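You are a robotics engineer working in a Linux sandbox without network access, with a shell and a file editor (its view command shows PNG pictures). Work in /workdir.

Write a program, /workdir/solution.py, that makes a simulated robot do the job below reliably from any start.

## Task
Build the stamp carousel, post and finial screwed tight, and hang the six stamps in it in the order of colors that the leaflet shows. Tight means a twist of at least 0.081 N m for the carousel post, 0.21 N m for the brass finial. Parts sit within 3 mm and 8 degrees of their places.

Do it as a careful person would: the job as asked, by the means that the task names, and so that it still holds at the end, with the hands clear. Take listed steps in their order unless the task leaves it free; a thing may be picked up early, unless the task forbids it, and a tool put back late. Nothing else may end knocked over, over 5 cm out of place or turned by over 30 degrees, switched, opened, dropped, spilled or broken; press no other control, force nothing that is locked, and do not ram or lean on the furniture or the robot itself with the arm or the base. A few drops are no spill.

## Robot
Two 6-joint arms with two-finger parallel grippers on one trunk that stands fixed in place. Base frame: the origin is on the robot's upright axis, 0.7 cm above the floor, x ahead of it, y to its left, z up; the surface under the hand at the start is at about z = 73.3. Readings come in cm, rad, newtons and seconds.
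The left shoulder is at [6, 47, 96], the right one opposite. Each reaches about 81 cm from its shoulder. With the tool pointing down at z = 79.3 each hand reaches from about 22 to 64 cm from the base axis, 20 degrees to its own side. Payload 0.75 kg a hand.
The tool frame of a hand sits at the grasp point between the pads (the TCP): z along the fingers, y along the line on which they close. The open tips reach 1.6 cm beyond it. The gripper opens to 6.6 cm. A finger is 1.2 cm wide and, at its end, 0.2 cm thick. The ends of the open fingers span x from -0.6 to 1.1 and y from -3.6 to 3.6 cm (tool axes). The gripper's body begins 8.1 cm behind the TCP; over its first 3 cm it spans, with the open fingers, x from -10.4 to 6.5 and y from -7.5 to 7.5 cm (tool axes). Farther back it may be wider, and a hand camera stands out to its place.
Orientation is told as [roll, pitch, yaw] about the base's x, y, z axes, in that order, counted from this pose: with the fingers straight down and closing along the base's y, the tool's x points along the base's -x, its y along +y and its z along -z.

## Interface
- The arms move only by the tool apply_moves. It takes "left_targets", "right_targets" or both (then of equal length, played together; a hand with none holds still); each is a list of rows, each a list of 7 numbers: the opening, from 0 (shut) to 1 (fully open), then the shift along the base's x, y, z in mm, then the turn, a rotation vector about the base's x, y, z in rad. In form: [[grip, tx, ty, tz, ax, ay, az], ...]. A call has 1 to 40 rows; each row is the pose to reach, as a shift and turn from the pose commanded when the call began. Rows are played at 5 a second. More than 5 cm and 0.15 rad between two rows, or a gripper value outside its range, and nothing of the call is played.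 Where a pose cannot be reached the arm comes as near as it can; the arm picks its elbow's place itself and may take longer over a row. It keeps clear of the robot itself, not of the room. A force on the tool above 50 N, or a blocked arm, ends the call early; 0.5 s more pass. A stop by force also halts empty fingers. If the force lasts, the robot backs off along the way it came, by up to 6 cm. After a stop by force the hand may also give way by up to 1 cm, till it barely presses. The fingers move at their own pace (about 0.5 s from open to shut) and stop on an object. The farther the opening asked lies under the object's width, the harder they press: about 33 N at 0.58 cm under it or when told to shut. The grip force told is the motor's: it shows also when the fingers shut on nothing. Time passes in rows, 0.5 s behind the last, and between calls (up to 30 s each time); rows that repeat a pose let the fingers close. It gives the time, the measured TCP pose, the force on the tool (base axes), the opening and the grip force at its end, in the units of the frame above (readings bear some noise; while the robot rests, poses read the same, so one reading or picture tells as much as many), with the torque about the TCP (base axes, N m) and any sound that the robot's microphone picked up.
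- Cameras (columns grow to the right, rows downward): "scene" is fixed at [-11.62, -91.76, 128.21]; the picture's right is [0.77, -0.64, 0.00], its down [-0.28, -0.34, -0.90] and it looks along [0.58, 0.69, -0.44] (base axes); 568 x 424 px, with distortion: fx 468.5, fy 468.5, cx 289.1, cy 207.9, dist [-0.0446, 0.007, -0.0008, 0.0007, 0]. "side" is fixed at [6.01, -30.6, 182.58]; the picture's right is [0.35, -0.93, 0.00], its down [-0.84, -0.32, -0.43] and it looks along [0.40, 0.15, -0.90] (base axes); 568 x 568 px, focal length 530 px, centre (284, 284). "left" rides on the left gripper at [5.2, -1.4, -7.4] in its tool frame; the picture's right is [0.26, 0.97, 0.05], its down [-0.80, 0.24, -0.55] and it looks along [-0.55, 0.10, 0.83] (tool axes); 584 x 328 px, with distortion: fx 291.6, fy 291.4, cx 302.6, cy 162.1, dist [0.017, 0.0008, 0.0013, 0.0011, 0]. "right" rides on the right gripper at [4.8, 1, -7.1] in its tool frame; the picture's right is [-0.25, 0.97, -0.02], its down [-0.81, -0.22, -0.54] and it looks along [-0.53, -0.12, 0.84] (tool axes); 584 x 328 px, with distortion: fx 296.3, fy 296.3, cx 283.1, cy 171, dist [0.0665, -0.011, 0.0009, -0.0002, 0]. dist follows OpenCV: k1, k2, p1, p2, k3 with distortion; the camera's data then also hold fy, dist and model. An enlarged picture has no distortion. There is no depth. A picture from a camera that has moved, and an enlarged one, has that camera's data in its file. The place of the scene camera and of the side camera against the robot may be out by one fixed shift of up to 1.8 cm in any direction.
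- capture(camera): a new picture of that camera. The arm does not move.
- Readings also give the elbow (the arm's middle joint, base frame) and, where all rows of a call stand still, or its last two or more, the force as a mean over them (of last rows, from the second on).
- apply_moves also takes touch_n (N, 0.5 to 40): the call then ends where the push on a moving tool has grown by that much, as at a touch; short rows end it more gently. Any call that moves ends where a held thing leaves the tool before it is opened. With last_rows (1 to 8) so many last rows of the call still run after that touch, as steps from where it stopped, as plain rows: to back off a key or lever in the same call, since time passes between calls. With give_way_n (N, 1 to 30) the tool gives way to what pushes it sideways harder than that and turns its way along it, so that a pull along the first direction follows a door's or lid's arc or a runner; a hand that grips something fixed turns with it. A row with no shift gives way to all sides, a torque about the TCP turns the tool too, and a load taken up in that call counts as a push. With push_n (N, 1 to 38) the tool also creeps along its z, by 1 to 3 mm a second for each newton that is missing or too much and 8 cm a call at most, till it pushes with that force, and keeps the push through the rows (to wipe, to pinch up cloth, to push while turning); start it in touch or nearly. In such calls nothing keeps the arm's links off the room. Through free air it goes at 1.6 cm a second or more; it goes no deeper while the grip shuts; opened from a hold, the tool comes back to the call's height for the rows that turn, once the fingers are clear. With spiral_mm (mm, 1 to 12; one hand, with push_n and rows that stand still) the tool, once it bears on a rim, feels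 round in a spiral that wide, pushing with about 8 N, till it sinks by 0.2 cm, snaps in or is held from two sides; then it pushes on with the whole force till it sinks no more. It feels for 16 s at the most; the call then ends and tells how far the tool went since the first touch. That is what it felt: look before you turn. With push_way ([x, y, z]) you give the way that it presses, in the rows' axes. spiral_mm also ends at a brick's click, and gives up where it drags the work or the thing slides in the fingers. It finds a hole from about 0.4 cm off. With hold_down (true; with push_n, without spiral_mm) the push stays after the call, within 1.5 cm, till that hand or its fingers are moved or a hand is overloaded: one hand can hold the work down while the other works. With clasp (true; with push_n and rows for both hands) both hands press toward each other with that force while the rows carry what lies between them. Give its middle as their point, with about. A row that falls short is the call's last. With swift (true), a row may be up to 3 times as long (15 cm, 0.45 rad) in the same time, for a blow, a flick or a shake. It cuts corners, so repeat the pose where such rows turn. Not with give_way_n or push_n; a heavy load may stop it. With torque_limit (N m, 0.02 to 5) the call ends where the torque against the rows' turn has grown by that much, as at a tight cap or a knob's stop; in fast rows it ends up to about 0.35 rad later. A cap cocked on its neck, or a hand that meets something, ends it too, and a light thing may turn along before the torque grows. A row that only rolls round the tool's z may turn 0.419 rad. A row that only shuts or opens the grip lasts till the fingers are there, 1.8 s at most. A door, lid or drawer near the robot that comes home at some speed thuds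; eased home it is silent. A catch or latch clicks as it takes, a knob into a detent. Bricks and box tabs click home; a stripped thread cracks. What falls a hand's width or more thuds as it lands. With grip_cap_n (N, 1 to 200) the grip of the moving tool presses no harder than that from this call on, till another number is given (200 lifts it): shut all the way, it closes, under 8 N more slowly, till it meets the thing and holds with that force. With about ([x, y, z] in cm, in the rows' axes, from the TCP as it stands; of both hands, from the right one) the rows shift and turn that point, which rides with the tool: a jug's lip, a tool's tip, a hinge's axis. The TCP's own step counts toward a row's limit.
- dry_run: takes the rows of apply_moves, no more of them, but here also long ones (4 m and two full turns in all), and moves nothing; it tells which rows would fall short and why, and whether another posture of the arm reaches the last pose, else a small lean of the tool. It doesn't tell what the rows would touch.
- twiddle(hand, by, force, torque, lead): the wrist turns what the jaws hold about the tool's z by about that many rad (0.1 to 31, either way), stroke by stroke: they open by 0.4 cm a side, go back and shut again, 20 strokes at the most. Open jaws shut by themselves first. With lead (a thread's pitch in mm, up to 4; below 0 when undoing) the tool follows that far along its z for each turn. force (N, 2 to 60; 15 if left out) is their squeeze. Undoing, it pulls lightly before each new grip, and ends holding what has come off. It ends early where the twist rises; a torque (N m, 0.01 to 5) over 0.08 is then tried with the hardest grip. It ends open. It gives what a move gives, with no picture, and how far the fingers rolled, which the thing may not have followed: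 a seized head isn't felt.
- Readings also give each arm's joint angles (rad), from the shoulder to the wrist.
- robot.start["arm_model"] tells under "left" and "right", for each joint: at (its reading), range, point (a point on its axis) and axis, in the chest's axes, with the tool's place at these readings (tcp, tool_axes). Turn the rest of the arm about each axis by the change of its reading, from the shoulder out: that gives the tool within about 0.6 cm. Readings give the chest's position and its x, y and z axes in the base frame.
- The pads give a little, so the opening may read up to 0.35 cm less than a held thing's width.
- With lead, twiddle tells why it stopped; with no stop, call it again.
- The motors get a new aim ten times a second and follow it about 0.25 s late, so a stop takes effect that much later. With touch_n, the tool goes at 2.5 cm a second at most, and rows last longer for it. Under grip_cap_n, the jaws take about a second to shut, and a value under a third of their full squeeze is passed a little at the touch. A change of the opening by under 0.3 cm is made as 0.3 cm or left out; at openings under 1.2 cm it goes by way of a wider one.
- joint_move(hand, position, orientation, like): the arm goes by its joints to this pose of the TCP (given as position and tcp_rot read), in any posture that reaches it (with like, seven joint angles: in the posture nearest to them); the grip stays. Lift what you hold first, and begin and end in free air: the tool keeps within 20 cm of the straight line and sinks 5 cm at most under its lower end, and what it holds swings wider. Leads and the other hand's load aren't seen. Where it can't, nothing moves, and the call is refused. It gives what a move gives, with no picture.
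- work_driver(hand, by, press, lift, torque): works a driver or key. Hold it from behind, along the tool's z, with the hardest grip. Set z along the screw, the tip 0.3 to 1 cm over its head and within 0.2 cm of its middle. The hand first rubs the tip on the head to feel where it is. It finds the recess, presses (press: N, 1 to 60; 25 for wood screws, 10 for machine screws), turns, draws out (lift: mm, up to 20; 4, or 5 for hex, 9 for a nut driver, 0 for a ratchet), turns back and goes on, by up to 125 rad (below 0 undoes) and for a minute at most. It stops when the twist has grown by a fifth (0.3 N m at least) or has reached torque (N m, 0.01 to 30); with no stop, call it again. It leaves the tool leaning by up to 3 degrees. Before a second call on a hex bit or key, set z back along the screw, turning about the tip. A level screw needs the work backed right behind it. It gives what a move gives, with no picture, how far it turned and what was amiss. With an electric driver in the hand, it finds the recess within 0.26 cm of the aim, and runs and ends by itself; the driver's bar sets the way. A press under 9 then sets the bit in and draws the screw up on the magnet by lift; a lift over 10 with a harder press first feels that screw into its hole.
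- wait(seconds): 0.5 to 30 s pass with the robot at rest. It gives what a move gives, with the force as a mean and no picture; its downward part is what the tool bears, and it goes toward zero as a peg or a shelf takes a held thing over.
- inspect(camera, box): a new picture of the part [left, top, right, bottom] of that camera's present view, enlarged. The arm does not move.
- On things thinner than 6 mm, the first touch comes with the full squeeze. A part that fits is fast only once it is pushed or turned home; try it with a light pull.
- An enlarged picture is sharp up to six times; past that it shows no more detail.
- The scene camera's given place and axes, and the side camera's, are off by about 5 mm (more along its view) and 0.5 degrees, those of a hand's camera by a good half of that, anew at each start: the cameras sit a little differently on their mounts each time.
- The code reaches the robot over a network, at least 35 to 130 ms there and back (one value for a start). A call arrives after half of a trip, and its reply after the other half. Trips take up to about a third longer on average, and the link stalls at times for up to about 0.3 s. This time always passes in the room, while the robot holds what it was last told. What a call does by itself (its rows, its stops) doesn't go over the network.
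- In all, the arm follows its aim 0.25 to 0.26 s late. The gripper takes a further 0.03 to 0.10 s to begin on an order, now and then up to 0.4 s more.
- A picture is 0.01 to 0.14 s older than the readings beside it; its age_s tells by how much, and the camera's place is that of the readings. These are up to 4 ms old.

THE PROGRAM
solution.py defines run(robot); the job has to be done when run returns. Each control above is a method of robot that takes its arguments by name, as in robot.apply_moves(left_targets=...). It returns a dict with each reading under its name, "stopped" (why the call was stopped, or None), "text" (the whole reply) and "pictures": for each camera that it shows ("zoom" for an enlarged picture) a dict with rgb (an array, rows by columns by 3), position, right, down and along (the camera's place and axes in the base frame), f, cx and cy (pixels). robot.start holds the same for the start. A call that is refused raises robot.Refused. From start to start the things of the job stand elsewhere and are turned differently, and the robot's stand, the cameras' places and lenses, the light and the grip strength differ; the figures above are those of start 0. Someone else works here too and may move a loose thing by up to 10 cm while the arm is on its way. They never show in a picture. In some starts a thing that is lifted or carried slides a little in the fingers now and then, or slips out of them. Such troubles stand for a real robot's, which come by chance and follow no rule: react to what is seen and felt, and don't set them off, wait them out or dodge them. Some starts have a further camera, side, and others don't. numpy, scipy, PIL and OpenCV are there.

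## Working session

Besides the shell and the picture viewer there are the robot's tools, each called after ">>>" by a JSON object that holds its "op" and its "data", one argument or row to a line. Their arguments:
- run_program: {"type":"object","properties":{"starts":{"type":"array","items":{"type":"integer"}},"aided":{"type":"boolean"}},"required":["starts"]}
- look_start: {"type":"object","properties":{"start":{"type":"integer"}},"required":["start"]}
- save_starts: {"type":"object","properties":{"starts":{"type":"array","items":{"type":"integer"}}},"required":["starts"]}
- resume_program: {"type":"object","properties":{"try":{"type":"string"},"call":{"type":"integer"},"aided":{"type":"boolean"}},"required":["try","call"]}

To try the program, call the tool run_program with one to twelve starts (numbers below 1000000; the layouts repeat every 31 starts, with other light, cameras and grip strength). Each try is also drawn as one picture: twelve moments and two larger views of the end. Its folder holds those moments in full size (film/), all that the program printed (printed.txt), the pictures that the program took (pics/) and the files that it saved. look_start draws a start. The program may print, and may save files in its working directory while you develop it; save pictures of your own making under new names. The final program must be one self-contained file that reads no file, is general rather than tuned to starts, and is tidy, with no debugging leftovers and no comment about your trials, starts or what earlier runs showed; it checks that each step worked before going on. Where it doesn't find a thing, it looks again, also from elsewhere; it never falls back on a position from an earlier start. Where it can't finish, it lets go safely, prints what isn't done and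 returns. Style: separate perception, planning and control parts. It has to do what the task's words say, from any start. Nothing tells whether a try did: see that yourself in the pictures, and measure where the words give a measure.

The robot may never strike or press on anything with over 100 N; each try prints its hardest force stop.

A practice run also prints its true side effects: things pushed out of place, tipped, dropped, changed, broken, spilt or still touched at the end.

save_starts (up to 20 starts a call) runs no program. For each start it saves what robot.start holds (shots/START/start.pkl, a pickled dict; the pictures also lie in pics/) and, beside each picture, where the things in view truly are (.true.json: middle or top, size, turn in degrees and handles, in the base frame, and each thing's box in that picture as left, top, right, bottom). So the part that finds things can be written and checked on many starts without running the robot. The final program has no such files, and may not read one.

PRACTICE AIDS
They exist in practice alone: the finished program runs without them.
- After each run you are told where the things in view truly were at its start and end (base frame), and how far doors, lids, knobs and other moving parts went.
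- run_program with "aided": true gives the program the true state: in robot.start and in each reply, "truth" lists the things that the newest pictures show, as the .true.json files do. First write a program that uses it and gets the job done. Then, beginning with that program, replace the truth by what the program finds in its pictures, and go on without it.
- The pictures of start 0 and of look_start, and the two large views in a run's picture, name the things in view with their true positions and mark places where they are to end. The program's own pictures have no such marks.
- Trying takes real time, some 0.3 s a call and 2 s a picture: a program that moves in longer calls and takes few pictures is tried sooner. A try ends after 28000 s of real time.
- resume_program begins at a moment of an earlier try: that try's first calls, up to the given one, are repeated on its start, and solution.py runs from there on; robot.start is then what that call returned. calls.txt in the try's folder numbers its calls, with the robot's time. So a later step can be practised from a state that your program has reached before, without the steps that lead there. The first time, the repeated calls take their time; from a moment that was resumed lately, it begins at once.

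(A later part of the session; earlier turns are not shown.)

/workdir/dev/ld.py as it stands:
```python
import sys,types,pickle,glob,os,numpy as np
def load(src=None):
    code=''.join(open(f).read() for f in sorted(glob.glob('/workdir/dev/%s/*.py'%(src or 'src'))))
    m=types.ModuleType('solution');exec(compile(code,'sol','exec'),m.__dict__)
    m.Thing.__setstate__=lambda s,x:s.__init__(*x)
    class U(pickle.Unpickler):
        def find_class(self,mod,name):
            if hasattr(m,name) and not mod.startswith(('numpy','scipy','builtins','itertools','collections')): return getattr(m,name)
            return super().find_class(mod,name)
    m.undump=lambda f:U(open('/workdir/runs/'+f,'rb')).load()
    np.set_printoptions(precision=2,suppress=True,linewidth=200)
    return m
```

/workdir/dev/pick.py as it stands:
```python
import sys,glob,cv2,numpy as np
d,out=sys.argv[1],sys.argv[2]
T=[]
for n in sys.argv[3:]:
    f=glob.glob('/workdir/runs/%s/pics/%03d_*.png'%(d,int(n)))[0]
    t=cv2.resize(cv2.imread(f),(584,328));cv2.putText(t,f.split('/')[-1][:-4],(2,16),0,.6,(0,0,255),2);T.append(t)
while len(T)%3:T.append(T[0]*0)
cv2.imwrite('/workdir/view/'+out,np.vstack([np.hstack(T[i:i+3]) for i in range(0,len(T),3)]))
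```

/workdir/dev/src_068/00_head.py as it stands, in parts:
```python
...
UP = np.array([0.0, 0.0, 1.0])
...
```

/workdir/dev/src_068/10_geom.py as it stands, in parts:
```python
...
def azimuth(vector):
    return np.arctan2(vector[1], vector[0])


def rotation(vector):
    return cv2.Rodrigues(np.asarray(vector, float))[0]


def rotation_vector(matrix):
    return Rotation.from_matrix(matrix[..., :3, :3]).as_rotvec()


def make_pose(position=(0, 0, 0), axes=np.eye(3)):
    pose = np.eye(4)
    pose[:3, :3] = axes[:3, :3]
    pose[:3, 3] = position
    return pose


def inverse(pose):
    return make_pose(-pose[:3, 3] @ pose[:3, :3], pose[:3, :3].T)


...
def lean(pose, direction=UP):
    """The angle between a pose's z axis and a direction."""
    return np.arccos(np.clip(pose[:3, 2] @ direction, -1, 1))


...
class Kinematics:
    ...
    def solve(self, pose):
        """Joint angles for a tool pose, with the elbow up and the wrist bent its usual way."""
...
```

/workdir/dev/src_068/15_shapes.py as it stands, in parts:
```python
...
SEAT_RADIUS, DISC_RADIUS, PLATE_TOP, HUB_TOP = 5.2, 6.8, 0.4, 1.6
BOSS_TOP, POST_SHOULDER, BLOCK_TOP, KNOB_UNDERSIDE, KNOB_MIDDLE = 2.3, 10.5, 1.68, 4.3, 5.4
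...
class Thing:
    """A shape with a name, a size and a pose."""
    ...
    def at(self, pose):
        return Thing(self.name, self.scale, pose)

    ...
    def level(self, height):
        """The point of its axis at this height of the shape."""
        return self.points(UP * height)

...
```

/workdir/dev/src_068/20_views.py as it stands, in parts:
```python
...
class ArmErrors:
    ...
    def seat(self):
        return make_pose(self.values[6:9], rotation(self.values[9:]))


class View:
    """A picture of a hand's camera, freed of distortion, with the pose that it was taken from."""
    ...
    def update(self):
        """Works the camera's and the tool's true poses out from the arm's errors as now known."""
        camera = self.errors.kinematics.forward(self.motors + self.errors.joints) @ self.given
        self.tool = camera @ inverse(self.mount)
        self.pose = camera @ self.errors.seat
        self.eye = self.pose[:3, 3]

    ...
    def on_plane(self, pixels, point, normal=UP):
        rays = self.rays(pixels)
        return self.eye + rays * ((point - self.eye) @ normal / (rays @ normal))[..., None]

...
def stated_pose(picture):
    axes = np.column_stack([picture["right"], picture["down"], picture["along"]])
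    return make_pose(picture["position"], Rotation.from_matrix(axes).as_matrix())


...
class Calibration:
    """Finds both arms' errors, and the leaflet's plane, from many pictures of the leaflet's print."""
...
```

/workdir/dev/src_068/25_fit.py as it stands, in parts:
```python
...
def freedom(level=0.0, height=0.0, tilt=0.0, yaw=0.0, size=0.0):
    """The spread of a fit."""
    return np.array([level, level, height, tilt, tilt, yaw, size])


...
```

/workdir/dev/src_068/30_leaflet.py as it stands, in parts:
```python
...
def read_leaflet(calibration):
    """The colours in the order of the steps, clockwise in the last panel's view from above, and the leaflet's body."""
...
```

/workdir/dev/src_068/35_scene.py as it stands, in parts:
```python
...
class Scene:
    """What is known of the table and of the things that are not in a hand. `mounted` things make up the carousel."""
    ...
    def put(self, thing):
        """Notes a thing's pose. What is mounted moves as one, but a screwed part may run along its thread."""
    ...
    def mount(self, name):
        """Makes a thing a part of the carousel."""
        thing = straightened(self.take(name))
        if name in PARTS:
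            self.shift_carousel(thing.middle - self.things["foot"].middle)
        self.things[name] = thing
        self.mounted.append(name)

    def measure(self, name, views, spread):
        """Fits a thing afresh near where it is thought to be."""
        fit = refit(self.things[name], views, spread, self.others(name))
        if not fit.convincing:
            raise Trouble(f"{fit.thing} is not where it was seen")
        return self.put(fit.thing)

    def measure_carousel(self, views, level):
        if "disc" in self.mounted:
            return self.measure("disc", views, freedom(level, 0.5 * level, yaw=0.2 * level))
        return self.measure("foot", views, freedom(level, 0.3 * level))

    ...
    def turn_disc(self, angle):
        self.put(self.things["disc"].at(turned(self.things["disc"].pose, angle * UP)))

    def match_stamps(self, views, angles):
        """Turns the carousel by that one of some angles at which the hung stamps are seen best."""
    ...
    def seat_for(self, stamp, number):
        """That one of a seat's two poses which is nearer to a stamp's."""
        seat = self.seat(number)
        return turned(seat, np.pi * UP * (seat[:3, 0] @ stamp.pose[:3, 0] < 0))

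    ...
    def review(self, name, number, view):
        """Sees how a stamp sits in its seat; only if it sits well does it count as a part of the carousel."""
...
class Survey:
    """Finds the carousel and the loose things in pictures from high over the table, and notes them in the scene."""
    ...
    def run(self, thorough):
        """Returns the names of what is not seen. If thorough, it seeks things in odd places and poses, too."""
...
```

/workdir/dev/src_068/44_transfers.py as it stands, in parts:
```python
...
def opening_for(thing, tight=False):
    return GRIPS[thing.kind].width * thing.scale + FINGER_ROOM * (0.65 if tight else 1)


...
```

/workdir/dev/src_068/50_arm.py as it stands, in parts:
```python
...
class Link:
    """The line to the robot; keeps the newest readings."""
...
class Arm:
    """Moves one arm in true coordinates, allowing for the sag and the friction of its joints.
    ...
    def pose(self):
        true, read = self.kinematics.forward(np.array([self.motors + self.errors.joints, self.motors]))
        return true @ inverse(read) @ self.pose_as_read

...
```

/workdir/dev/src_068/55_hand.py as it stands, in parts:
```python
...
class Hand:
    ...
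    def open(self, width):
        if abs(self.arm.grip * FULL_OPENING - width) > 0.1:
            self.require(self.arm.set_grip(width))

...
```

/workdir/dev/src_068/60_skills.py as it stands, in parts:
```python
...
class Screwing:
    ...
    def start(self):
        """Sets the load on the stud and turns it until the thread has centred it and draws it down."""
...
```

```bash
cd /workdir/dev/src; cat 00_head.py 15_shapes.py 30_leaflet.py 40_plan.py
```

```text
"""Builds the stamp carousel and hangs the six stamps in the leaflet's order of colours.

The file has five parts: geometry, perception, planning, control and the job itself.
Lengths are in cm, angles in rad, poses are 4 x 4 matrices in the base frame.
"""
import collections
import contextlib
import copy
import functools
import itertools

import cv2
import numpy as np
from scipy.ndimage import distance_transform_edt
from scipy.optimize import least_squares, linear_sum_assignment
from scipy.spatial import ConvexHull, cKDTree
from scipy.spatial.transform import Rotation

SIDES = ("left", "right")
OUTWARD = {"left": 1.0, "right": -1.0}
PARTS = ("foot", "post", "disc", "finial")
COLOURS = ("red", "yellow", "green", "blue", "white", "black")
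UP = np.array([0.0, 0.0, 1.0])
FULL_OPENING = 6.6
ALLOWED_SHIFT, ALLOWED_TURN = 0.3, np.radians(8)


class Trouble(Exception):
    """A step did not work out."""


class OutOfReach(Trouble):
    """No arm can take a thing to where it is wanted."""


class OutOfSight(Trouble):
    """An arm has no place from which its camera would see a thing."""


class Surprise(Trouble):
    """From near by, a thing is seen to lie otherwise than the plan has it."""


# ======================================================================================
# Geometry: the shapes of the parts and of the hand
# ======================================================================================

class Solid:
    """A union of convex pieces, each given by its corners."""

    def __init__(self, pieces):
        planes = [np.unique(ConvexHull(piece).equations.round(4), axis=0) for piece in pieces]
        self.corners = np.vstack(pieces)
        self.planes = np.vstack(planes)
        self.firsts = np.cumsum([0] + [len(own) for own in planes[:-1]])

    def _heights(self, points):
        return points @ self.planes[:, :3].T + self.planes[:, 3]

    def distance(self, points):
        """A lower bound of each point's distance from the solid; negative inside."""
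        return np.maximum.reduceat(self._heights(points), self.firsts, axis=-1).min(axis=-1)

    def hides(self, eye, points, margin):
        """Whether the solid, grown by the margin, lies between the eye and each point."""
        here, there = self._heights(points) - margin, self._heights(eye) - margin
        crossing = here / np.where(here == there, 1.0, here - there)
        enters = np.where(here > 0, np.where(there < 0, crossing, 2.0), 0.0)
        leaves = np.where((here <= 0) & (there > 0), crossing, 1.0)
        return (np.maximum.reduceat(enters, self.firsts, axis=-1)
                < np.minimum.reduceat(leaves, self.firsts, axis=-1)).any(axis=-1)


def box(xs, ys, zs):
    return np.array(list(itertools.product(xs, ys, zs)), float)


@functools.lru_cache(maxsize=None)
def hand_solid(opening):
    """The gripper in its tool frame."""
    sections = [(1.62, -0.15, 0.9, 0.0, 0.2), (-3.1, -2.2, 2.05, 0.5, 2.6),
                (-4.5, -2.85, 2.95, 0.65, 2.85), (-7.2, -2.1, 2.1, 0.8, 2.85)]
    fingers = [np.vstack([box((x0, x1), side * (opening / 2 + np.array([y0, y1])), [z])
                          for z, x0, x1, y0, y1 in run])
               for side in (-1, 1) for run in (sections[:2], sections[1:])]
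    wrist = np.vstack([box((-4.7, 4.7), (-2, 2), (-21, -12.5)), box((-2, 2), (-4.7, 4.7), (-21, -12.5))])
    return Solid(fingers + [box((-1.9, 1.9), (-7.6, 7.6), (-9.7, -7.2)), box((-4, 2.5), (-3, 3), (-13, -8.4)),
                            box((-10.8, -4), (-2.5, 2.5), (-13.8, -9.4)), wrist])


HAND_CAMERA = Solid([box((2, 6.7), (-2.6, 2.6), (-9.4, -6.8))])


def circle(count):
    angles = np.arange(count) * 2 * np.pi / count
    return np.column_stack([np.cos(angles), np.sin(angles)])


def loft(outline, profile):
    """Rings of points: an outline, scaled and raised by each (factor, height) of the profile."""
    return np.array([[(factor * x, factor * y, z) for x, y in outline] for factor, z in profile])


def lathe(*profile):
    return loft(circle(72 if max(radius for radius, _ in profile) > 3 else 36), profile)


def slab(length, width, low, high):
    return loft(np.array([(1, 1), (-1, 1), (-1, -1), (1, -1)]) * [length / 2, width / 2], [(1, low), (1, high)])


class Shape:
    """A part at its usual size, about its z axis with its underside at z = 0. `faint` pieces show few edges."""

    def __init__(self, *plain, faint=()):
        lofts, edges = [*plain, *faint], []
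        for rings in lofts:
            onward = np.roll(rings, -1, axis=1)
            walls = unit(np.cross((onward - rings)[:-1], np.diff(rings, axis=0)))
            cap = np.tile(UP, (1, rings.shape[1], 1))
            faces = np.vstack([-cap, walls, cap])
            edges += [np.stack([rings, onward, faces[:-1], faces[1:]], axis=2),
                      np.stack([rings[:-1], rings[1:], np.roll(walls, 1, axis=1), walls], axis=2)]
        self.starts, self.ends, *self.faces = np.vstack([own.reshape(-1, 4, 3) for own in edges]).swapaxes(0, 1)
        self.plain = np.arange(len(self.starts)) < sum(own[..., 0, 0].size for own in edges[:2 * len(plain)])
        self.sharp = np.sum(self.faces[0] * self.faces[1], axis=1) < 0.5
        coarse = [rings[:, ::3 if rings.shape[1] > 4 else 1] for rings in lofts if len(rings) > 1]
        self.solid = Solid([rings.reshape(-1, 3) for rings in coarse])
        self.height = self.starts[:, 2].max()
        self.radius = norm(self.starts[:, :2]).max()
        dense = np.vstack([self.starts + share * (self.ends - self.starts) for share in np.linspace(0, 1, 16)])
        self.skin = dense[np.unique(np.round(dense / 0.7), axis=0, return_index=True)[1]]

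    def edges_seen(self, eye):
        """The starts and ends of the edges that face the eye, and which of them are on the outline."""
        one, other = (np.sum((eye - self.starts) * faces, axis=1) > 0 for faces in self.faces)
        seen = (one != other) | (one & self.sharp)
        return self.starts[seen], self.ends[seen], ((one != other) & self.plain)[seen]


BOARD_THICKNESS = 0.6
SEAT_RADIUS, DISC_RADIUS, PLATE_TOP, HUB_TOP = 5.2, 6.8, 0.4, 1.6
BOSS_TOP, POST_SHOULDER, BLOCK_TOP, KNOB_UNDERSIDE, KNOB_MIDDLE = 2.3, 10.5, 1.68, 4.3, 5.4


def disc_outline():
    half = [(SEAT_RADIUS + 0.76 * np.cos(a), 0.76 * np.sin(a)) for a in np.radians([167, 141, 115, 89, 52])]
    half += [(6.2, 0.6)] + [DISC_RADIUS * heading(a)[:2] for a in np.radians([8, 14, 20, 27])]
    sector = np.vstack([np.array(half[::-1]) * [1, -1], half])
    return np.vstack([sector @ rotation(UP * k * np.pi / 3)[:2, :2].T for k in range(6)])


KNOB = lathe((1.1, KNOB_UNDERSIDE), (1.25, 4.6), (1.25, 5.75), (0.97, 6.4), (0.48, 6.7))
SHAPES = {
    "foot": Shape(lathe((6.25, 0), (6.2, 0.75), (5.0, 1.3), (1.5, 1.6)), lathe((1.38, 1.6), (1.2, BOSS_TOP)),
                  lathe((0.4, BOSS_TOP), (0.4, 2.9), (0.29, 3.1))),
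    "post": Shape(lathe((0.9, 0), (0.9, POST_SHOULDER - 0.08), (0.82, POST_SHOULDER)),
                  lathe((0.4, POST_SHOULDER), (0.4, 12.6), (0.29, 12.8)), lathe((0.42, 0))),
    "disc": Shape(loft(disc_outline(), [(1, 0), (1, PLATE_TOP)]), lathe((1.3, PLATE_TOP), (1.3, HUB_TOP)),
                  lathe((0.43, HUB_TOP)), lathe((0.43, 0))),
    "finial": Shape(lathe((0.9, 0), (0.9, 0.3)), lathe((1.38, 0.3), (1.38, 1.45), (1.12, 1.75), (0.2, 2.0)),
                    lathe((1.38, 1.45)), lathe((0.42, 0))),
    "stamp": Shape(slab(4.36, 1.96, 0.32, BLOCK_TOP), lathe((0.5, 2.2), (0.5, KNOB_UNDERSIDE)), KNOB,
                   faint=[slab(4.2, 1.8, 0, 0.3), slab(3.9, 2.0, 0.45, 1.55), lathe((0.8, 1.7), (0.5, 2.2))]),
    "knob": Shape(KNOB),
    "leaflet": Shape(loft([(-15, 0), (-5.3, -16.7), (15, 0)], [(1, z) for z in np.linspace(0, 42, 22)])),
}


class Thing:
    """A shape with a name, a size and a pose."""

    def __init__(self, name, scale=1.0, pose=None):
        self.name, self.scale, self.pose = name, scale, pose
        self.kind = "stamp" if name in COLOURS else name
        self.shape = SHAPES[self.kind]

    def __str__(self):
        return f"the {self.name} stamp" if self.kind == "stamp" else f"the {self.name}"

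    def at(self, pose):
        return Thing(self.name, self.scale, pose)

    def points(self, own):
        return place(self.pose, np.asarray(own) * self.scale)

    def own(self, points):
        return place(inverse(self.pose), points) / self.scale

    def level(self, height):
        """The point of its axis at this height of the shape."""
        return self.points(UP * height)

    @property
    def middle(self):
        return self.level(self.shape.height / 2)

    @property
    def skin(self):
        return self.points(self.shape.skin)

    @property
    def reach(self):
        return self.scale * np.hypot(self.shape.radius, self.shape.height / 2)

    def hides(self, eye, points, margin):
        return self.shape.solid.hides(self.own(eye), self.own(points), margin)

    def depth_in(self, other):
        axis = np.linspace(self.level(0), self.level(self.shape.height), 13)
        return -other.shape.solid.distance(other.own(np.vstack([self.skin, axis]))).min()

    def overlaps(self, other):
        return max(self.depth_in(other), other.depth_in(self)) > 0.55


# ======================================================================================
# Perception: the leaflet
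# ======================================================================================

USUAL_COLOURS = {"red": (180, 55, 50), "yellow": (220, 190, 70), "green": (60, 125, 80), "blue": (55, 85, 160),
                 "white": (230, 230, 225), "black": (48, 48, 52)}


def laid_flat(view, grid, others=()):
    """A picture's colours on a grid of points, and where on the grid they are in sight."""
    coarse = grid[1::3, 1::3]
    clear = in_sight(view, coarse.reshape(-1, 3), others).reshape(coarse.shape[:2]).astype(np.uint8)
    clear = cv2.resize(cv2.erode(clear, np.ones((3, 3))), grid.shape[1::-1]) > 0
    return sample(view.rgb, view.project(grid)).astype(np.float32), clear


def masked_median(images, masks):
    """The median, cell by cell, of those images whose mask is set; zero where none is."""
    ranked = np.sort(np.where(masks[..., None], images, np.inf), axis=0)
    median = np.take_along_axis(ranked, (masks.sum(axis=0) // 2)[None, ..., None], axis=0)[0]
    return np.where(np.isfinite(median), median, 0).astype(np.float32)


def peaks(scores, spacing, count):
    """The rows and columns of the highest local maxima."""
    tops = np.argwhere(scores == cv2.dilate(scores, np.ones((2 * spacing + 1,) * 2)))
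    return tops[np.argsort(-scores[tuple(tops.T)])[:count]]


def dark_rounds(image, inner, outer):
    """How much darker than all round at the outer radius an image is within the inner one, in every direction."""
    light = cv2.GaussianBlur(np.log(image.max(axis=2) + 10), (0, 0), inner / 8)

    def ring(radius):
        return np.array([cv2.warpAffine(light, np.column_stack([np.eye(2), radius * way]), light.shape[::-1],
                                        borderMode=cv2.BORDER_REPLICATE) for way in circle(24)])

    return np.percentile(ring(outer) - np.maximum(ring(inner), ring(inner / 2)), 35, axis=0).astype(np.float32)


def name_colours(colours):
    """Gives each of six measured colours another name."""
    misfits = norm(colours[:, None] - [USUAL_COLOURS[name] for name in COLOURS]) ** 2
    return [COLOURS[k] for k in linear_sum_assignment(misfits)[1]]


def read_leaflet(calibration):
    """The colours in the order of the steps, clockwise in the last panel's view from above, and the leaflet's body."""
    sheet = Sheet(calibration.point, calibration.normal, (64, 44), 8)
    flats = [laid_flat(view, sheet.grid()) for view in calibration.views]
    image = masked_median(*map(np.array, zip(*flats)))
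    scores = dark_rounds(image, 4.0 * sheet.density, 5.2 * sheet.density)
    rounds = [(column, row) for row, column in peaks(scores, 20, 4) if scores[row, column] > 0.4]
    smooth = cv2.GaussianBlur(image, (0, 0), 1.5)
    for middle in sorted(rounds, reverse=True):
        paper = np.median(sample(smooth, middle + 5.0 * sheet.density * circle(24)), axis=0)
        knobs = sample(smooth, middle + 3.5 * sheet.density * np.roll(circle(6), 2, axis=0)) * 255 / (paper + 1)
        order = name_colours(knobs)
        if norm(knobs - [USUAL_COLOURS[name] for name in order]).max() < 80:
            right, upward, normal = sheet.pose[:3, :3].T
            corner = sheet.points(middle) - 36.1 * right + 8.1 * upward
            return order, Thing("leaflet", 1.0, make_pose(corner, np.c_[upward, normal, right]))
    raise Trouble("the leaflet's order of colours cannot be read")


# ======================================================================================
# Planning: free ways for an arm
# ======================================================================================

STAND = ((16.0, 94.0), (17.9, 85.0))    # the front and the top of the robot's own stand, and of its cross beam


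def room_at_stand(points):
    return min(np.maximum(points[:, 0] - front, points[:, 2] - top).min() for front, top in STAND)


def hand_points(kinematics, posture, opening=FULL_OPENING):
    """Points all over a hand and its forearm, for the other arm to keep away from."""
    corners = np.vstack([hand_solid(opening).corners, HAND_CAMERA.corners]).reshape(-1, 4, 3)
    pairs = (corners[:, None] + corners[:, :, None]).reshape(-1, 3) / 2
    forearm = np.linspace(*kinematics.elbow_and_wrist(posture), 10)[:, None] + box(*[(-2, 2)] * 3)
    return np.vstack([place(kinematics.forward(posture), np.unique(pairs, axis=0)), forearm.reshape(-1, 3)])


class Planner:
    """Clearances and routes for one arm with its fingers at one opening; `load` is posed in the tool frame."""

    MARGIN, LEAST_MARGIN = 2.5, 0.8

    def __init__(self, kinematics, obstacles, floor, opening=FULL_OPENING, load=None):
        self.kinematics, self.obstacles, self.floor, self.load = kinematics, obstacles, floor, load
        self.solids = (hand_solid(round(opening, 1)), HAND_CAMERA)
        self.corners = np.vstack([solid.corners for solid in self.solids] + ([load.skin] if load else []))

    def clearance(self, posture):
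        pose = self.kinematics.forward(posture)
        corners = place(pose, self.corners)
        gaps = [6.0, (corners[:, 2] + (self.corners[:, 2] > 0)).min() - self.floor, room_at_stand(corners)]
        if len(self.obstacles):
            elbow, wrist = self.kinematics.elbow_and_wrist(posture)
            shares = np.clip((self.obstacles - elbow) @ (wrist - elbow) / self.kinematics.forearm ** 2, 0, 1)
            gaps.append(norm(self.obstacles - elbow - shares[:, None] * (wrist - elbow)).min() - 4.0)
            near = place(inverse(pose), self.obstacles)
            near = near[((near > self.corners.min(axis=0) - 4) & (near < self.corners.max(axis=0) + 4)).all(axis=1)]
            if len(near):
                gaps += [solid.distance(near).min() for solid in self.solids]
                if self.load:
                    gaps.append(self.load.shape.solid.distance(self.load.own(near)).min())
        return min(gaps)

    def allows(self, posture, margin):
        return self.kinematics.slack(posture) > 0 and self.clearance(posture) > margin

    def route(self, start, goal):
        """The shortest of some arched ways between two postures that is free; None if none is."""
        first, last = (self.clearance(posture) - 0.2 for posture in (start, goal))
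        for margin, roundabout in ((self.MARGIN, False), (self.LEAST_MARGIN, False), (self.LEAST_MARGIN, True)):
            ways = [self._chain([start, *rise, *fall[::-1], goal]) for rise, fall
                    in itertools.product(self._exits(start, roundabout), self._exits(goal, roundabout))]
            for way in sorted(ways, key=len):
                tools = self.kinematics.forward(way)[:, :3, 3]
                needed = np.minimum(first + 0.25 * np.maximum(0, norm(tools - tools[0]) - 3),
                                    last + 0.25 * np.maximum(0, norm(tools - tools[-1]) - 3))
                order = np.argsort(np.arange(len(way)) % 7, kind="stable")
                if all(self.clearance(way[k]) >= min(needed[k], margin) for k in order):
                    return way[1:]
        return None

    def _exits(self, posture, roundabout):
        """Ways to leave a posture: directly, upward, backward, drawn in toward the shoulder; else also sideways."""
        pose = self.kinematics.forward(posture)
        back, inward = -pose[:3, 2], unit((self.kinematics.shoulder - pose[:3, 3]) * [1, 1, 0])
        ways = [[4 * UP], [9 * UP], [15 * UP], [22 * UP], [8 * UP + 8 * inward], [7 * back, 7 * back + 12 * UP],
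                [6 * UP, 8 * UP + 16 * inward], [12 * UP, 18 * UP + 14 * inward]]
        exits = [[]]
        if roundabout:
            asides = [2 * UP + size * np.cross(UP, inward) for size in (-16, -8, 8, 16)]
            ways += [[aside + 3 * inward, aside + 4 * UP + 18 * inward] for aside in asides]
            exits += [[posture - angle * np.eye(6)[1]] for angle in (0.15, 0.3)]
        exits += [list(self.kinematics.solve(np.array([shifted(pose, shift) for shift in way]))) for way in ways]
        return [way for way in exits if all(self.kinematics.slack(own) > -0.05 for own in way)]

    def _chain(self, postures):
        chain = [postures[0]]
        for a, b in zip(postures, postures[1:]):
            chain += list(np.linspace(a, b, 2 + int(norm((b - a) * [50, 50, 35, 20, 20, 10]) / 1.5))[1:])
        return np.array(chain)
```

```bash
cd /workdir/dev; cat > rp.py <<'E'
"""Offline replay helpers: arms + calibration from a run's saved pictures."""
from ld import *
import json,time
def setup(m,run,start):
    class R: pass
    r=R();r.start=pickle.load(open('/workdir/shots/%d/start.pkl'%start,'rb'))
    link=m.Link(r);arms={s:m.Arm(link,s) for s in m.SIDES}
    files=sorted(glob.glob('/workdir/runs/%s/pics/*.json'%run),key=lambda f:int(f.split('/')[-1].split('_')[0]))
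    files={int(f.split('/')[-1].split('_')[0]):f for f in files if 'true' not in f}
    def view(n,opening=6.6):
        f=files[n];side=f.split('_')[-1][:-5];arm=arms[side]
        p=json.load(open(f));p['rgb']=m.cv2.imread(f[:-4]+'png')[...,::-1]
        return m.View(p,arm.errors,arm.kinematics.solve(m.stated_pose(p)@m.inverse(arm.mount)),arm.mount,opening)
    ns=sorted(files)[1:]
    cal=m.Calibration([view(n) for n in ns[:20]],[a.errors for a in arms.values()]).solve()
    order,leaf=m.read_leaflet(cal)
    return arms,view,ns,order,m.Scene(leaf)
E
cat > t137.py <<'E'
from rp import *
m=load();globals().update(m.__dict__)
t=time.time()
arms,view,ns,order,sc=setup(m,'068_start137',137)
print(order,time.time()-t)
for a in arms.values():print(a.side,np.degrees(a.errors.values[:6]),a.errors.values[6:9],np.degrees(a.errors.values[9:]))
print(Survey(sc,[view(n) for n in ns[20:42]]).run(False),time.time()-t)
print(sc.scale,sc.table)
for n,th in sc.things.items():print(n,th.pose[:3,3],np.degrees(azimuth(th.pose[:3,0])))
E
python3 t137.py; python3 pick.py 068_start137 p137.png 902 911 924 930 933 953 957 960 963 966 971 976; cat ../shots/137/pics/000_scene.true.json | head -c 2500
```

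```text
['green', 'yellow', 'red', 'black', 'white', 'blue'] 7.210201263427734
left [ 1.77  0.21  0.13 -4.78  0.16 -0.88] [-0.08 -0.03  0.07] [-0.01  0.02  0.03]
right [ 1.38 -0.23  0.89 -4.03 -0.54  1.  ] [ 0.04  0.17 -0.23] [-0.12 -0.22 -0.17]
[] 26.023436069488525
0.9490342097735988 74.90542584192794
leaflet [74.39 16.78 87.79] -2.56129775920921
foot [51.41 -6.46 74.91] 0.0
disc [ 54.65 -34.24  75.24] 36.60366559880201
white [34.46  5.29 74.79] 121.76135166436524
blue [53.58 28.65 75.31] 61.236258682313434
black [61.04 32.15 74.6 ] -9.114333197608902
green [32.87 18.93 74.83] 98.84978790870045
red [33.71 27.93 74.81] 105.66814092734695
yellow [58.33 16.38 75.41] 84.91320090206884
post [ 34.85 -35.08  75.33] 0.0
finial [ 38.7  -49.48  75.24] 0.0
{"time_s": 0.0, "things": [{"name": "carousel foot", "centre": [51.8, -6.4, 76.4], "size": [11.9, 11.9, 3.0], "yaw": 20.0, "tilt": 0, "foot_top_z": [74.9, 77.9], "box": [299, 210, 349, 240]}, {"name": "stamp holder disc", "centre": [55.0, -34.2, 76.2], "size": [12.9, 13.0, 1.5], "yaw": -84.0, "tilt": 0, "foot_top_z": [75.5, 77.0], "box": [398, 259, 468, 303]}, {"name": "red office stamp", "centre": [34.1, 27.7, 78.1], "size": [4.2, 2.4, 6.4], "yaw": -74.0, "tilt": 0, "foot_top_z": [74.9, 81.3], "box": [171, 166, 188, 194]}, {"name": "yellow office stamp", "centre": [58.8, 16.3, 78.7], "size": [4.2, 2.4, 6.4], "yaw": 84.0, "tilt": 0, "foot_top_z": [75.5, 81.9]}, {"name": "green office stamp", "centre": [33.2, 18.7, 78.1], "size": [4.2, 2.4, 6.4], "yaw": -82.0, "tilt": 0, "foot_top_z": [74.9, 81.3], "box": [186, 180, 203, 210]}, {"name": "blue office stamp", "centre": [53.9, 28.6, 78.7], "size": [4.2, 2.4, 6.4], "yaw": -121.0, "tilt": 0, "foot_top_z": [75.5, 81.9], "box": [237, 145, 246, 171]}, {"name": "white office stamp", "centre":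 [34.8, 5.2, 78.1], "size": [4.2, 2.4, 6.4], "yaw": -57.0, "tilt": 0, "foot_top_z": [74.9, 81.3], "box": [220, 202, 241, 231]}, {"name": "black office stamp", "centre": [61.4, 32.1, 78.1], "size": [4.2, 2.4, 6.4], "yaw": -9.0, "tilt": 0, "foot_top_z": [74.9, 81.3], "box": [249, 139, 254, 161]}, {"name": "carousel post", "centre": [35.2, -34.9, 81.5], "size": [1.7, 1.7, 12.2], "yaw": -180.0, "tilt": 0, "foot_top_z": [75.5, 87.6], "box": [358, 267, 376, 330]}, {"name": "brass finial", "centre": [39.1, -49.4, 76.4], "size": [2.7, 2.7, 1.9], "yaw": 122.0, "tilt": 0, "foot_top_z": [75.5, 77.3], "box": [439, 355, 458, 373]}, {"name": "carousel board", "centre": [45.8, -40.5, 75.6], "size": [24.0, 24.0, 1.4], "yaw": -76.0, "tilt": 0, "foot_top_z": [74.9, 76.3], "box": [333, 261, 518, 401]}, {"name": "carousel leaflet", "centre": [76.1, -4.3, 88.1], "size": [42.0, 19.3, 26.5], "yaw": -93.0, "tilt": 0, "foot_top_z": [74.9, 101.4], "box": [307, 71, 498, 243]}]}
```

View /workdir/view/p137.png

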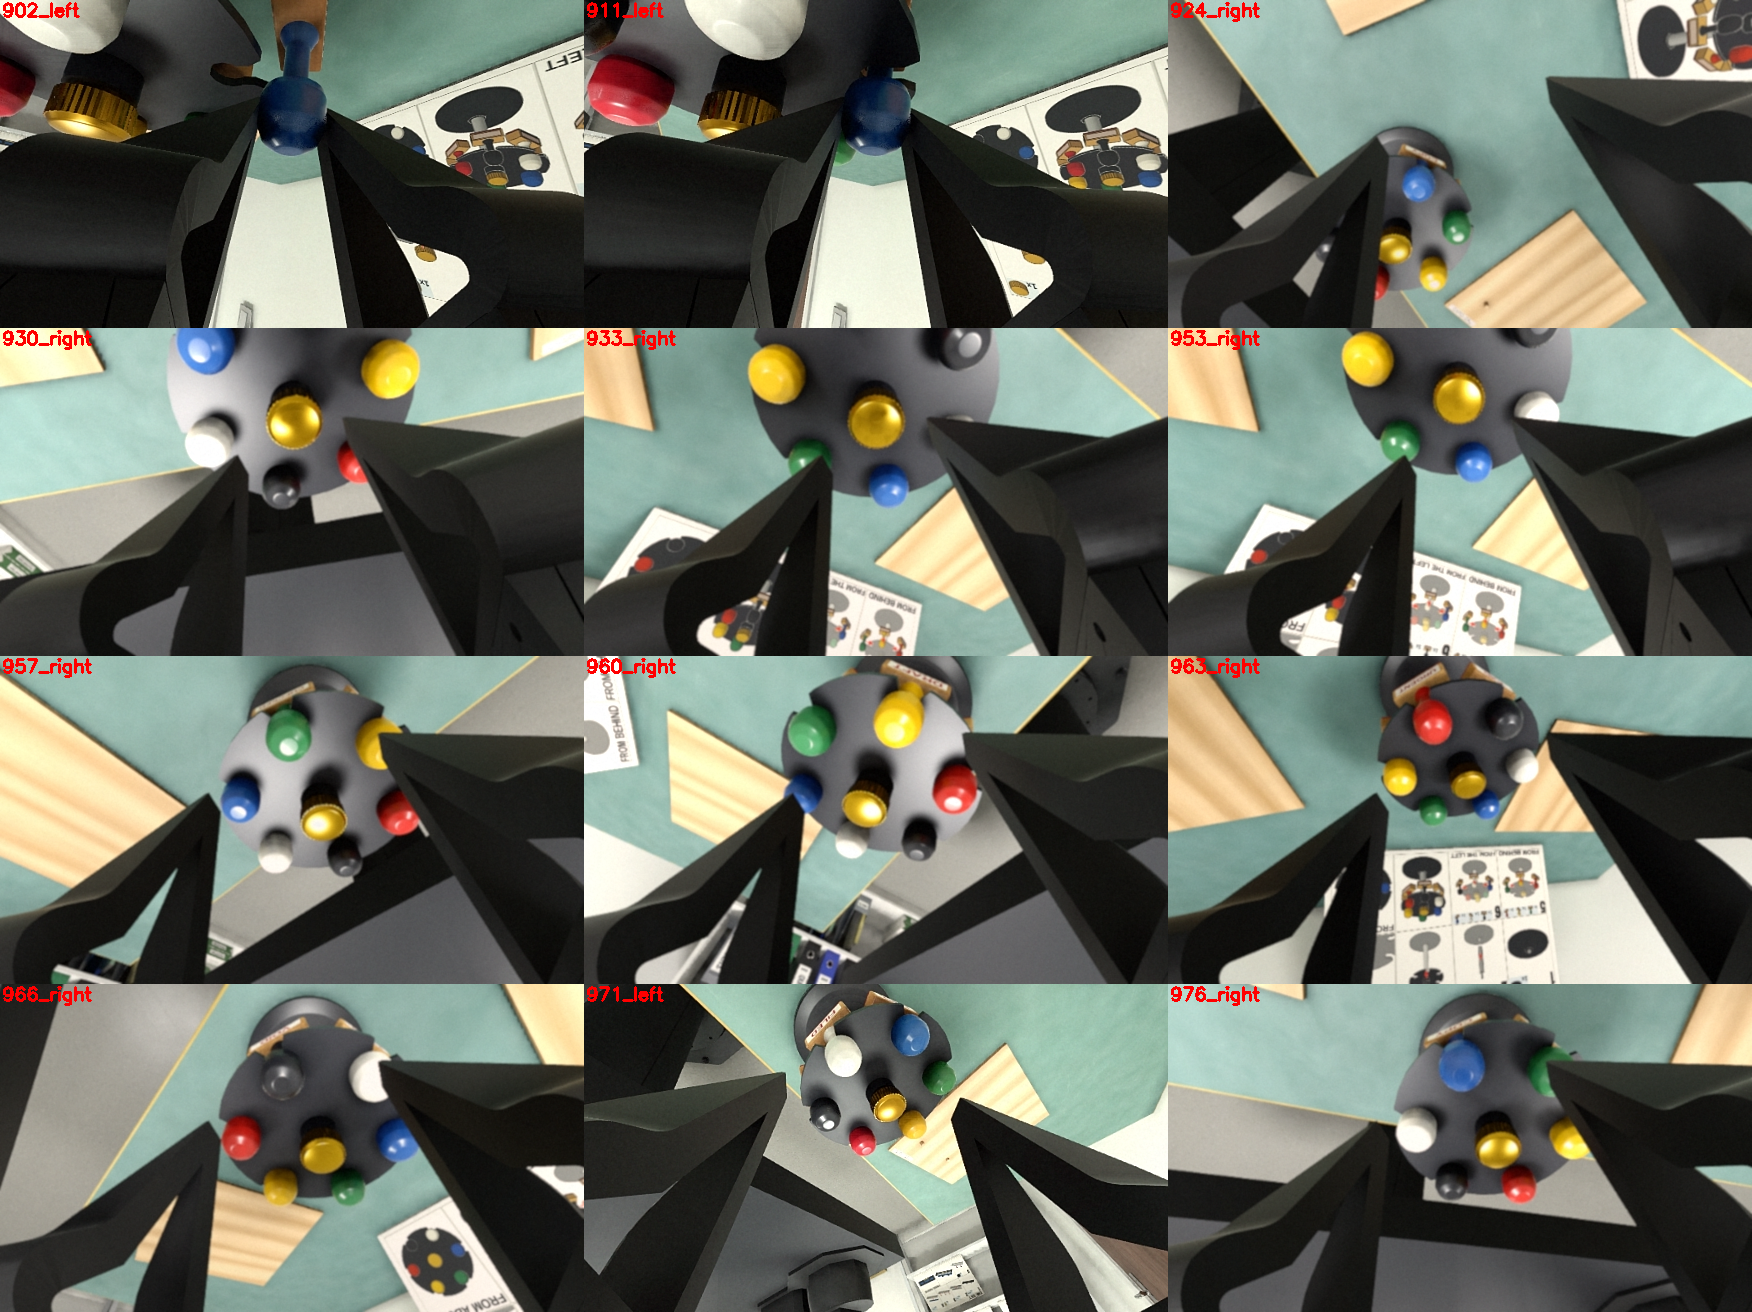

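```bash
cd /workdir/dev; cat > t137.py <<'E'
from rp import *
m=load();globals().update(m.__dict__)
arms,view,ns,order,sc=setup(m,'068_start137',137)
sc.scale,sc.table=0.949,74.905
s=sc.scale
# find the disc in picture 924 from the finial's pixel
v=view(924)
z=sc.table+(BOSS_TOP+POST_SHOULDER)*s
c=v.on_plane(np.array([[1395-1168,248.]]),np.array([0,0,z+(HUB_TOP+1.7)*s]))[0];print(c,z)
sc.put(Thing('foot',s,make_pose([c[0],c[1],sc.table])))
for n,h in (('post',BOSS_TOP),('disc',BOSS_TOP+POST_SHOULDER),('finial',BOSS_TOP+POST_SHOULDER+HUB_TOP)):
    sc.put(Thing(n,s,make_pose([c[0],c[1],sc.table+h*s])));sc.mount(n)
g=v.on_plane(np.array([[1457-1168,228.]]),np.array([0,0,z+1.5*s]))[0]
sc.turn_disc(azimuth(g-c))
seats={n:k for k,n in enumerate(order)}
for n in order: sc.put(Thing(n,s,sc.seat(seats[n])));sc.mount(n)
def state(t):
    d=sc.things['disc'];print(t,d.pose[:3,3],'yaw %.1f'%np.degrees(azimuth(d.pose[:3,0])))
def rev(n,k):
    sc.review(n,seats[n],view(k));state(k)
    st=sc.things[n];se=st.at(sc.seat_for(st,seats[n]))
    print('   ',n,n in sc.mounted,(st.level(KNOB_UNDERSIDE)-se.level(KNOB_UNDERSIDE))@sc.seat(seats[n])[:3,:3],np.degrees(rotation_vector(st.pose@inverse(se.pose))))
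state(0);rev('blue',924)
op=opening_for(sc.things['finial']);print(op)
sc.measure('finial',[view(930,op)],freedom(.5,.3));state(930)
sc.measure('finial',[view(933,op)],freedom(.25,.12));state(933)
v=view(953,op)
sc.measure_carousel([v],0.4);state('953a');sc.match_stamps([v],0.06*np.arange(-12,13));state('953b');sc.measure_carousel([v],0.2);state('953c')
for n,k in zip(order,(957,960,963,966,971,976)):rev(n,k)
E
python3 t137.py
```

```text
[ 36.89 -10.23  90.18] 87.0522
0 [ 36.89 -10.23  87.05] yaw -22.3
924 [ 36.71 -10.29  87.14] yaw -22.2
    blue True [-0.19  0.07  0.01] [ 0.   0.  -1.5]
4.11924
930 [ 36.7  -10.3   87.14] yaw -22.2
933 [ 36.68 -10.41  87.14] yaw -22.2
953a [ 36.65 -10.32  87.2 ] yaw -22.2
953b [ 36.65 -10.32  87.2 ] yaw -22.2
953c [ 36.65 -10.32  87.2 ] yaw -22.2
957 [ 36.77 -10.33  87.25] yaw -21.7
    green True [ 0.05  0.05 -0.03] [ 0.   0.  -0.5]
960 [ 36.72 -10.36  87.25] yaw -22.0
    yellow True [-0.04  0.03 -0.02] [ 0.   0.  -0.5]
963 [ 36.61 -10.33  87.21] yaw -22.4
    red True [0.04 0.05 0.03] [ 0.  0. -1.]
966 [ 36.64 -10.25  87.1 ] yaw -22.2
    black True [-0.04  0.06  0.  ] [0.  0.  0.5]
971 [36.67 -9.91 87.3 ] yaw -23.0
    white True [0.06 0.   0.  ] [ 0.   0.  -0.5]
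976 [ 36.76 -10.21  87.17] yaw -22.2
    blue True [0.05 0.04 0.04] [ 0.  0. -4.]
```

```bash
cd /workdir/dev; cat src/10_geom.py | sed -n 1,159p; cat >> t137.py <<'E'
print()
def back(n,k):
    v=view(k);st=sc.things[n];d=sc.things['disc'];top=st.level(st.shape.height);a=azimuth(st.middle-d.middle)
    off=(v.tool[:3,3]-top)@rotation(a*UP)
    print(k,n,off,'lean %.1f'%np.degrees(lean(v.tool,-UP)),'turn %.1f'%np.degrees((azimuth(-v.tool[:3,0])-a)%(2*np.pi)))
back('blue',924)
for n,k in zip(order,(957,960,963,966,971,976)):back(n,k)
for k in (930,933,953):
    f=sc.things['finial'];print(k,view(k).tool[:3,3]-f.level(f.shape.height))
print([k for k in ns if k>976])
E
python3 t137.py | tail -12
```

```text
# ======================================================================================
# Geometry
# ======================================================================================

def norm(vector):
    return np.linalg.norm(vector, axis=-1)


def unit(vector):
    vector = np.asarray(vector, float)
    return vector / np.maximum(norm(vector), 1e-12)[..., None]


def heading(angle):
    """The level unit vector at this azimuth."""
    return np.array([np.cos(angle), np.sin(angle), 0.0])


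def azimuth(vector):
    return np.arctan2(vector[1], vector[0])


def rotation(vector):
    return cv2.Rodrigues(np.asarray(vector, float))[0]


def rotation_vector(matrix):
    return Rotation.from_matrix(matrix[..., :3, :3]).as_rotvec()


def make_pose(position=(0, 0, 0), axes=np.eye(3)):
    pose = np.eye(4)
    pose[:3, :3] = axes[:3, :3]
    pose[:3, 3] = position
    return pose


def inverse(pose):
    return make_pose(-pose[:3, 3] @ pose[:3, :3], pose[:3, :3].T)


def place(pose, points):
    """Points of the pose's own frame, in the frame that the pose is given in."""
    return np.asarray(points, float) @ pose[:3, :3].T + pose[:3, 3]


def shifted(pose, shift):
    return make_pose(pose[:3, 3] + shift, pose)


def turned(pose, vector, about=None):
    """The pose after a turn by a rotation vector about a point (its own origin if none)."""
    about = pose[:3, 3] if about is None else about
    turn = rotation(vector)
    return make_pose(about + turn @ (pose[:3, 3] - about), turn @ pose[:3, :3])


def turn_onto(direction, goal):
    """The rotation vector of the least turn that lays one direction on another."""
    cross = np.cross(direction, goal)
    return unit(cross) * np.arctan2(norm(cross), np.dot(direction, goal))


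def lean(pose, direction=UP):
    """The angle between a pose's z axis and a direction."""
    return np.arccos(np.clip(pose[:3, 2] @ direction, -1, 1))


def upright(position, yaw=0.0):
    return make_pose(position, rotation(UP * yaw))


def tool_axes(yaw, tilt=0.0, roll=0.0):
    """Tool axes: fingers down, then raised by tilt toward the azimuth yaw, then rolled about themselves."""
    return rotation(UP * yaw) @ rotation([0, np.pi - tilt, 0]) @ rotation(UP * roll)


def between(start, goal, shares):
    """Poses on the straight way from start to goal."""
    shares = np.asarray(shares, float)[:, None]
    poses = np.tile(np.eye(4), (len(shares), 1, 1))
    turn = rotation_vector(goal[:3, :3] @ start[:3, :3].T)
    poses[:, :3, :3] = Rotation.from_rotvec(shares * turn).as_matrix() @ start[:3, :3]
    poses[:, :3, 3] = start[:3, 3] + shares * (goal[:3, 3] - start[:3, 3])
    return poses


def axis_turns(axis, angles):
    """Rotation matrices about the y (1) or z (2) axis for an array of angles."""
    angles = np.asarray(angles, float)
    i, j = (axis + 1) % 3, (axis + 2) % 3
    matrices = np.zeros(angles.shape + (3, 3))
    matrices[..., axis, axis] = 1
    matrices[..., i, i] = matrices[..., j, j] = np.cos(angles)
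    matrices[..., j, i] = np.sin(angles)
    matrices[..., i, j] = -matrices[..., j, i]
    return matrices


class Kinematics:
    """One arm: waist, shoulder, elbow and a roll-pitch-roll wrist. Works on arrays of postures, too."""

    JOINTS = [0, 1, 3, 4, 5, 6]

    def __init__(self, model, chest):
        points = np.array(model["point"]) + chest
        self.limits = np.array(model["range"])[self.JOINTS]
        self.mirror = np.sign(model["axis"][0][2])
        self.shoulder = points[1]
        upper = points[3] - points[1]
        self.upper_arm = norm(upper)
        self.crook = np.arctan2(upper @ heading(self.mirror * model["at"][0]), upper[2]) - model["at"][1]
        self.forearm = norm(points[5] - points[3])
        self.hand = norm(np.array(model["tcp"]) + chest - points[5])

    def _forearm_axes(self, q):
        return axis_turns(2, self.mirror * q[..., 0]) @ axis_turns(1, q[..., 1] + q[..., 2])

    def elbow_and_wrist(self, q):
        upper = axis_turns(2, self.mirror * q[..., 0]) @ axis_turns(1, q[..., 1] + self.crook)
        elbow = self.shoulder + self.upper_arm * upper[..., 2]
        return elbow, elbow + self.forearm * self._forearm_axes(q)[..., 2]

    def forward(self, q):
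        q = np.asarray(q, float)
        pose = np.zeros(q.shape[:-1] + (4, 4))
        pose[..., :3, :3] = (self._forearm_axes(q) @ axis_turns(2, self.mirror * q[..., 3])
                             @ axis_turns(1, q[..., 4]) @ axis_turns(2, self.mirror * q[..., 5]))
        pose[..., :3, 3] = self.elbow_and_wrist(q)[1] + self.hand * pose[..., :3, 2]
        pose[..., 3, 3] = 1
        return pose

    def solve(self, pose):
        """Joint angles for a tool pose, with the elbow up and the wrist bent its usual way."""
        wrist = pose[..., :3, 3] - self.hand * pose[..., :3, 2] - self.shoulder
        a, b, reach = self.upper_arm, self.forearm, norm(wrist)
        bend = np.arccos(np.clip((reach ** 2 - a * a - b * b) / (2 * a * b), -1, 1))
        q = np.zeros(pose.shape[:-2] + (6,))
        q[..., 0] = self.mirror * np.arctan2(wrist[..., 1], wrist[..., 0])
        q[..., 1] = np.arccos(wrist[..., 2] / reach) - np.arctan2(b * np.sin(bend), a + b * np.cos(bend)) - self.crook
        q[..., 2] = bend + self.crook
        rest = np.swapaxes(self._forearm_axes(q), -1, -2) @ pose[..., :3, :3]
        q[..., 3] = self.mirror * np.arctan2(rest[..., 1, 2], rest[..., 0, 2])
        q[..., 4] = np.arccos(np.clip(rest[..., 2, 2], -1, 1))
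        q[..., 5] = self.mirror * np.arctan2(rest[..., 2, 1], -rest[..., 2, 0])
        return q

    def slack(self, q):
        """How far a posture is from the joints' ends and from a straight elbow or wrist; negative if too near."""
        room = np.minimum(q - self.limits[:, 0], self.limits[:, 1] - q).min(axis=-1)
        return np.min([room - 0.12, q[..., 2] - self.crook - 0.42, q[..., 4] - 0.25], axis=0)

    def jacobian(self, q, point):
        """Shift of a point of the tool's frame, and turn of the tool, for a small turn of each joint."""
        here, moved = self.forward(q), self.forward(q + 1e-5 * np.eye(6))
        shift = moved[:, :3, :3] @ point + moved[:, :3, 3] - place(here, point)
        return np.hstack([shift, rotation_vector(moved[:, :3, :3] @ here[:3, :3].T)]).T / 1e-5



924 blue [6.11 0.96 9.1 ] lean 17.4 turn 229.4
957 green [-0.09 -0.29  5.2 ] lean 0.5 turn 176.6
960 yellow [ 0.03 -0.78  5.02] lean 16.8 turn 217.1
963 red [ 2.93 -1.    8.99] lean 16.9 turn 171.7
966 black [ 0.24 -0.73  5.19] lean 0.1 turn 171.3
971 white [ 2.9  -0.64  8.94] lean 17.2 turn 129.6
976 blue [ 0.11 -0.04  5.32] lean 0.3 turn 174.9
930 [-0.05 -0.06  4.05]
933 [-0.08 -0.08  4.05]
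953 [0.22 0.14 6.04]
[980, 984, 989, 999, 1004, 1008, 1015, 1027, 1031, 1035, 1040, 1056, 1063, 1066, 1069, 1072, 1075, 1078, 1081, 1084, 1087, 1090, 1093, 1097, 1100, 1103, 1106, 1109, 1112, 1115, 1118, 1121, 1124, 1127, 1132, 1135, 1138, 1141, 1144, 1147, 1150, 1153, 1156, 1159, 1162, 1166, 1169, 1172, 1175, 1178, 1181, 1184, 1187, 1190, 1193, 1196, 1202, 1206, 1217, 1227, 1231, 1235, 1246, 1261, 1265, 1269, 1274, 1283, 1287, 1291, 1297, 1309, 1314, 1318, 1332, 1347, 1352, 1356, 1362, 1371, 1375, 1378, 1407, 1411, 1414, 1417, 1420, 1424, 1428]
```

```bash
cd /workdir/dev; cat sheet.py; python3 sheet.py 068_start137 520 925 s137.png
```

```text
import sys,glob,cv2,numpy as np
d,a,b,out=sys.argv[1],int(sys.argv[2]),int(sys.argv[3]),sys.argv[4]
n=lambda f:int(f.split('/')[-1].split('_')[0])
fs=[f for f in sorted(glob.glob('/workdir/runs/%s/pics/*_[lr]*.png'%d),key=n) if a<=n(f)<=b]
T=[]
for f in fs:
    t=cv2.resize(cv2.imread(f),(146,82));cv2.putText(t,f.split('/')[-1][:-4][:6],(2,12),0,.4,(0,0,255),1);T.append(t)
W=12
while len(T)%W:T.append(T[0]*0)
cv2.imwrite(out,np.vstack([np.hstack(T[i:i+W]) for i in range(0,len(T),W)]))
print(len(fs))
55
```

View /workdir/view/s137.png

```text
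The path /workdir/view/s137.png does not exist. Please provide a valid path.
```

```bash
cd /workdir/dev; rm -f s137.png; python3 sheet.py 068_start137 166 925 ../view/s137.png
```

```text
92
```

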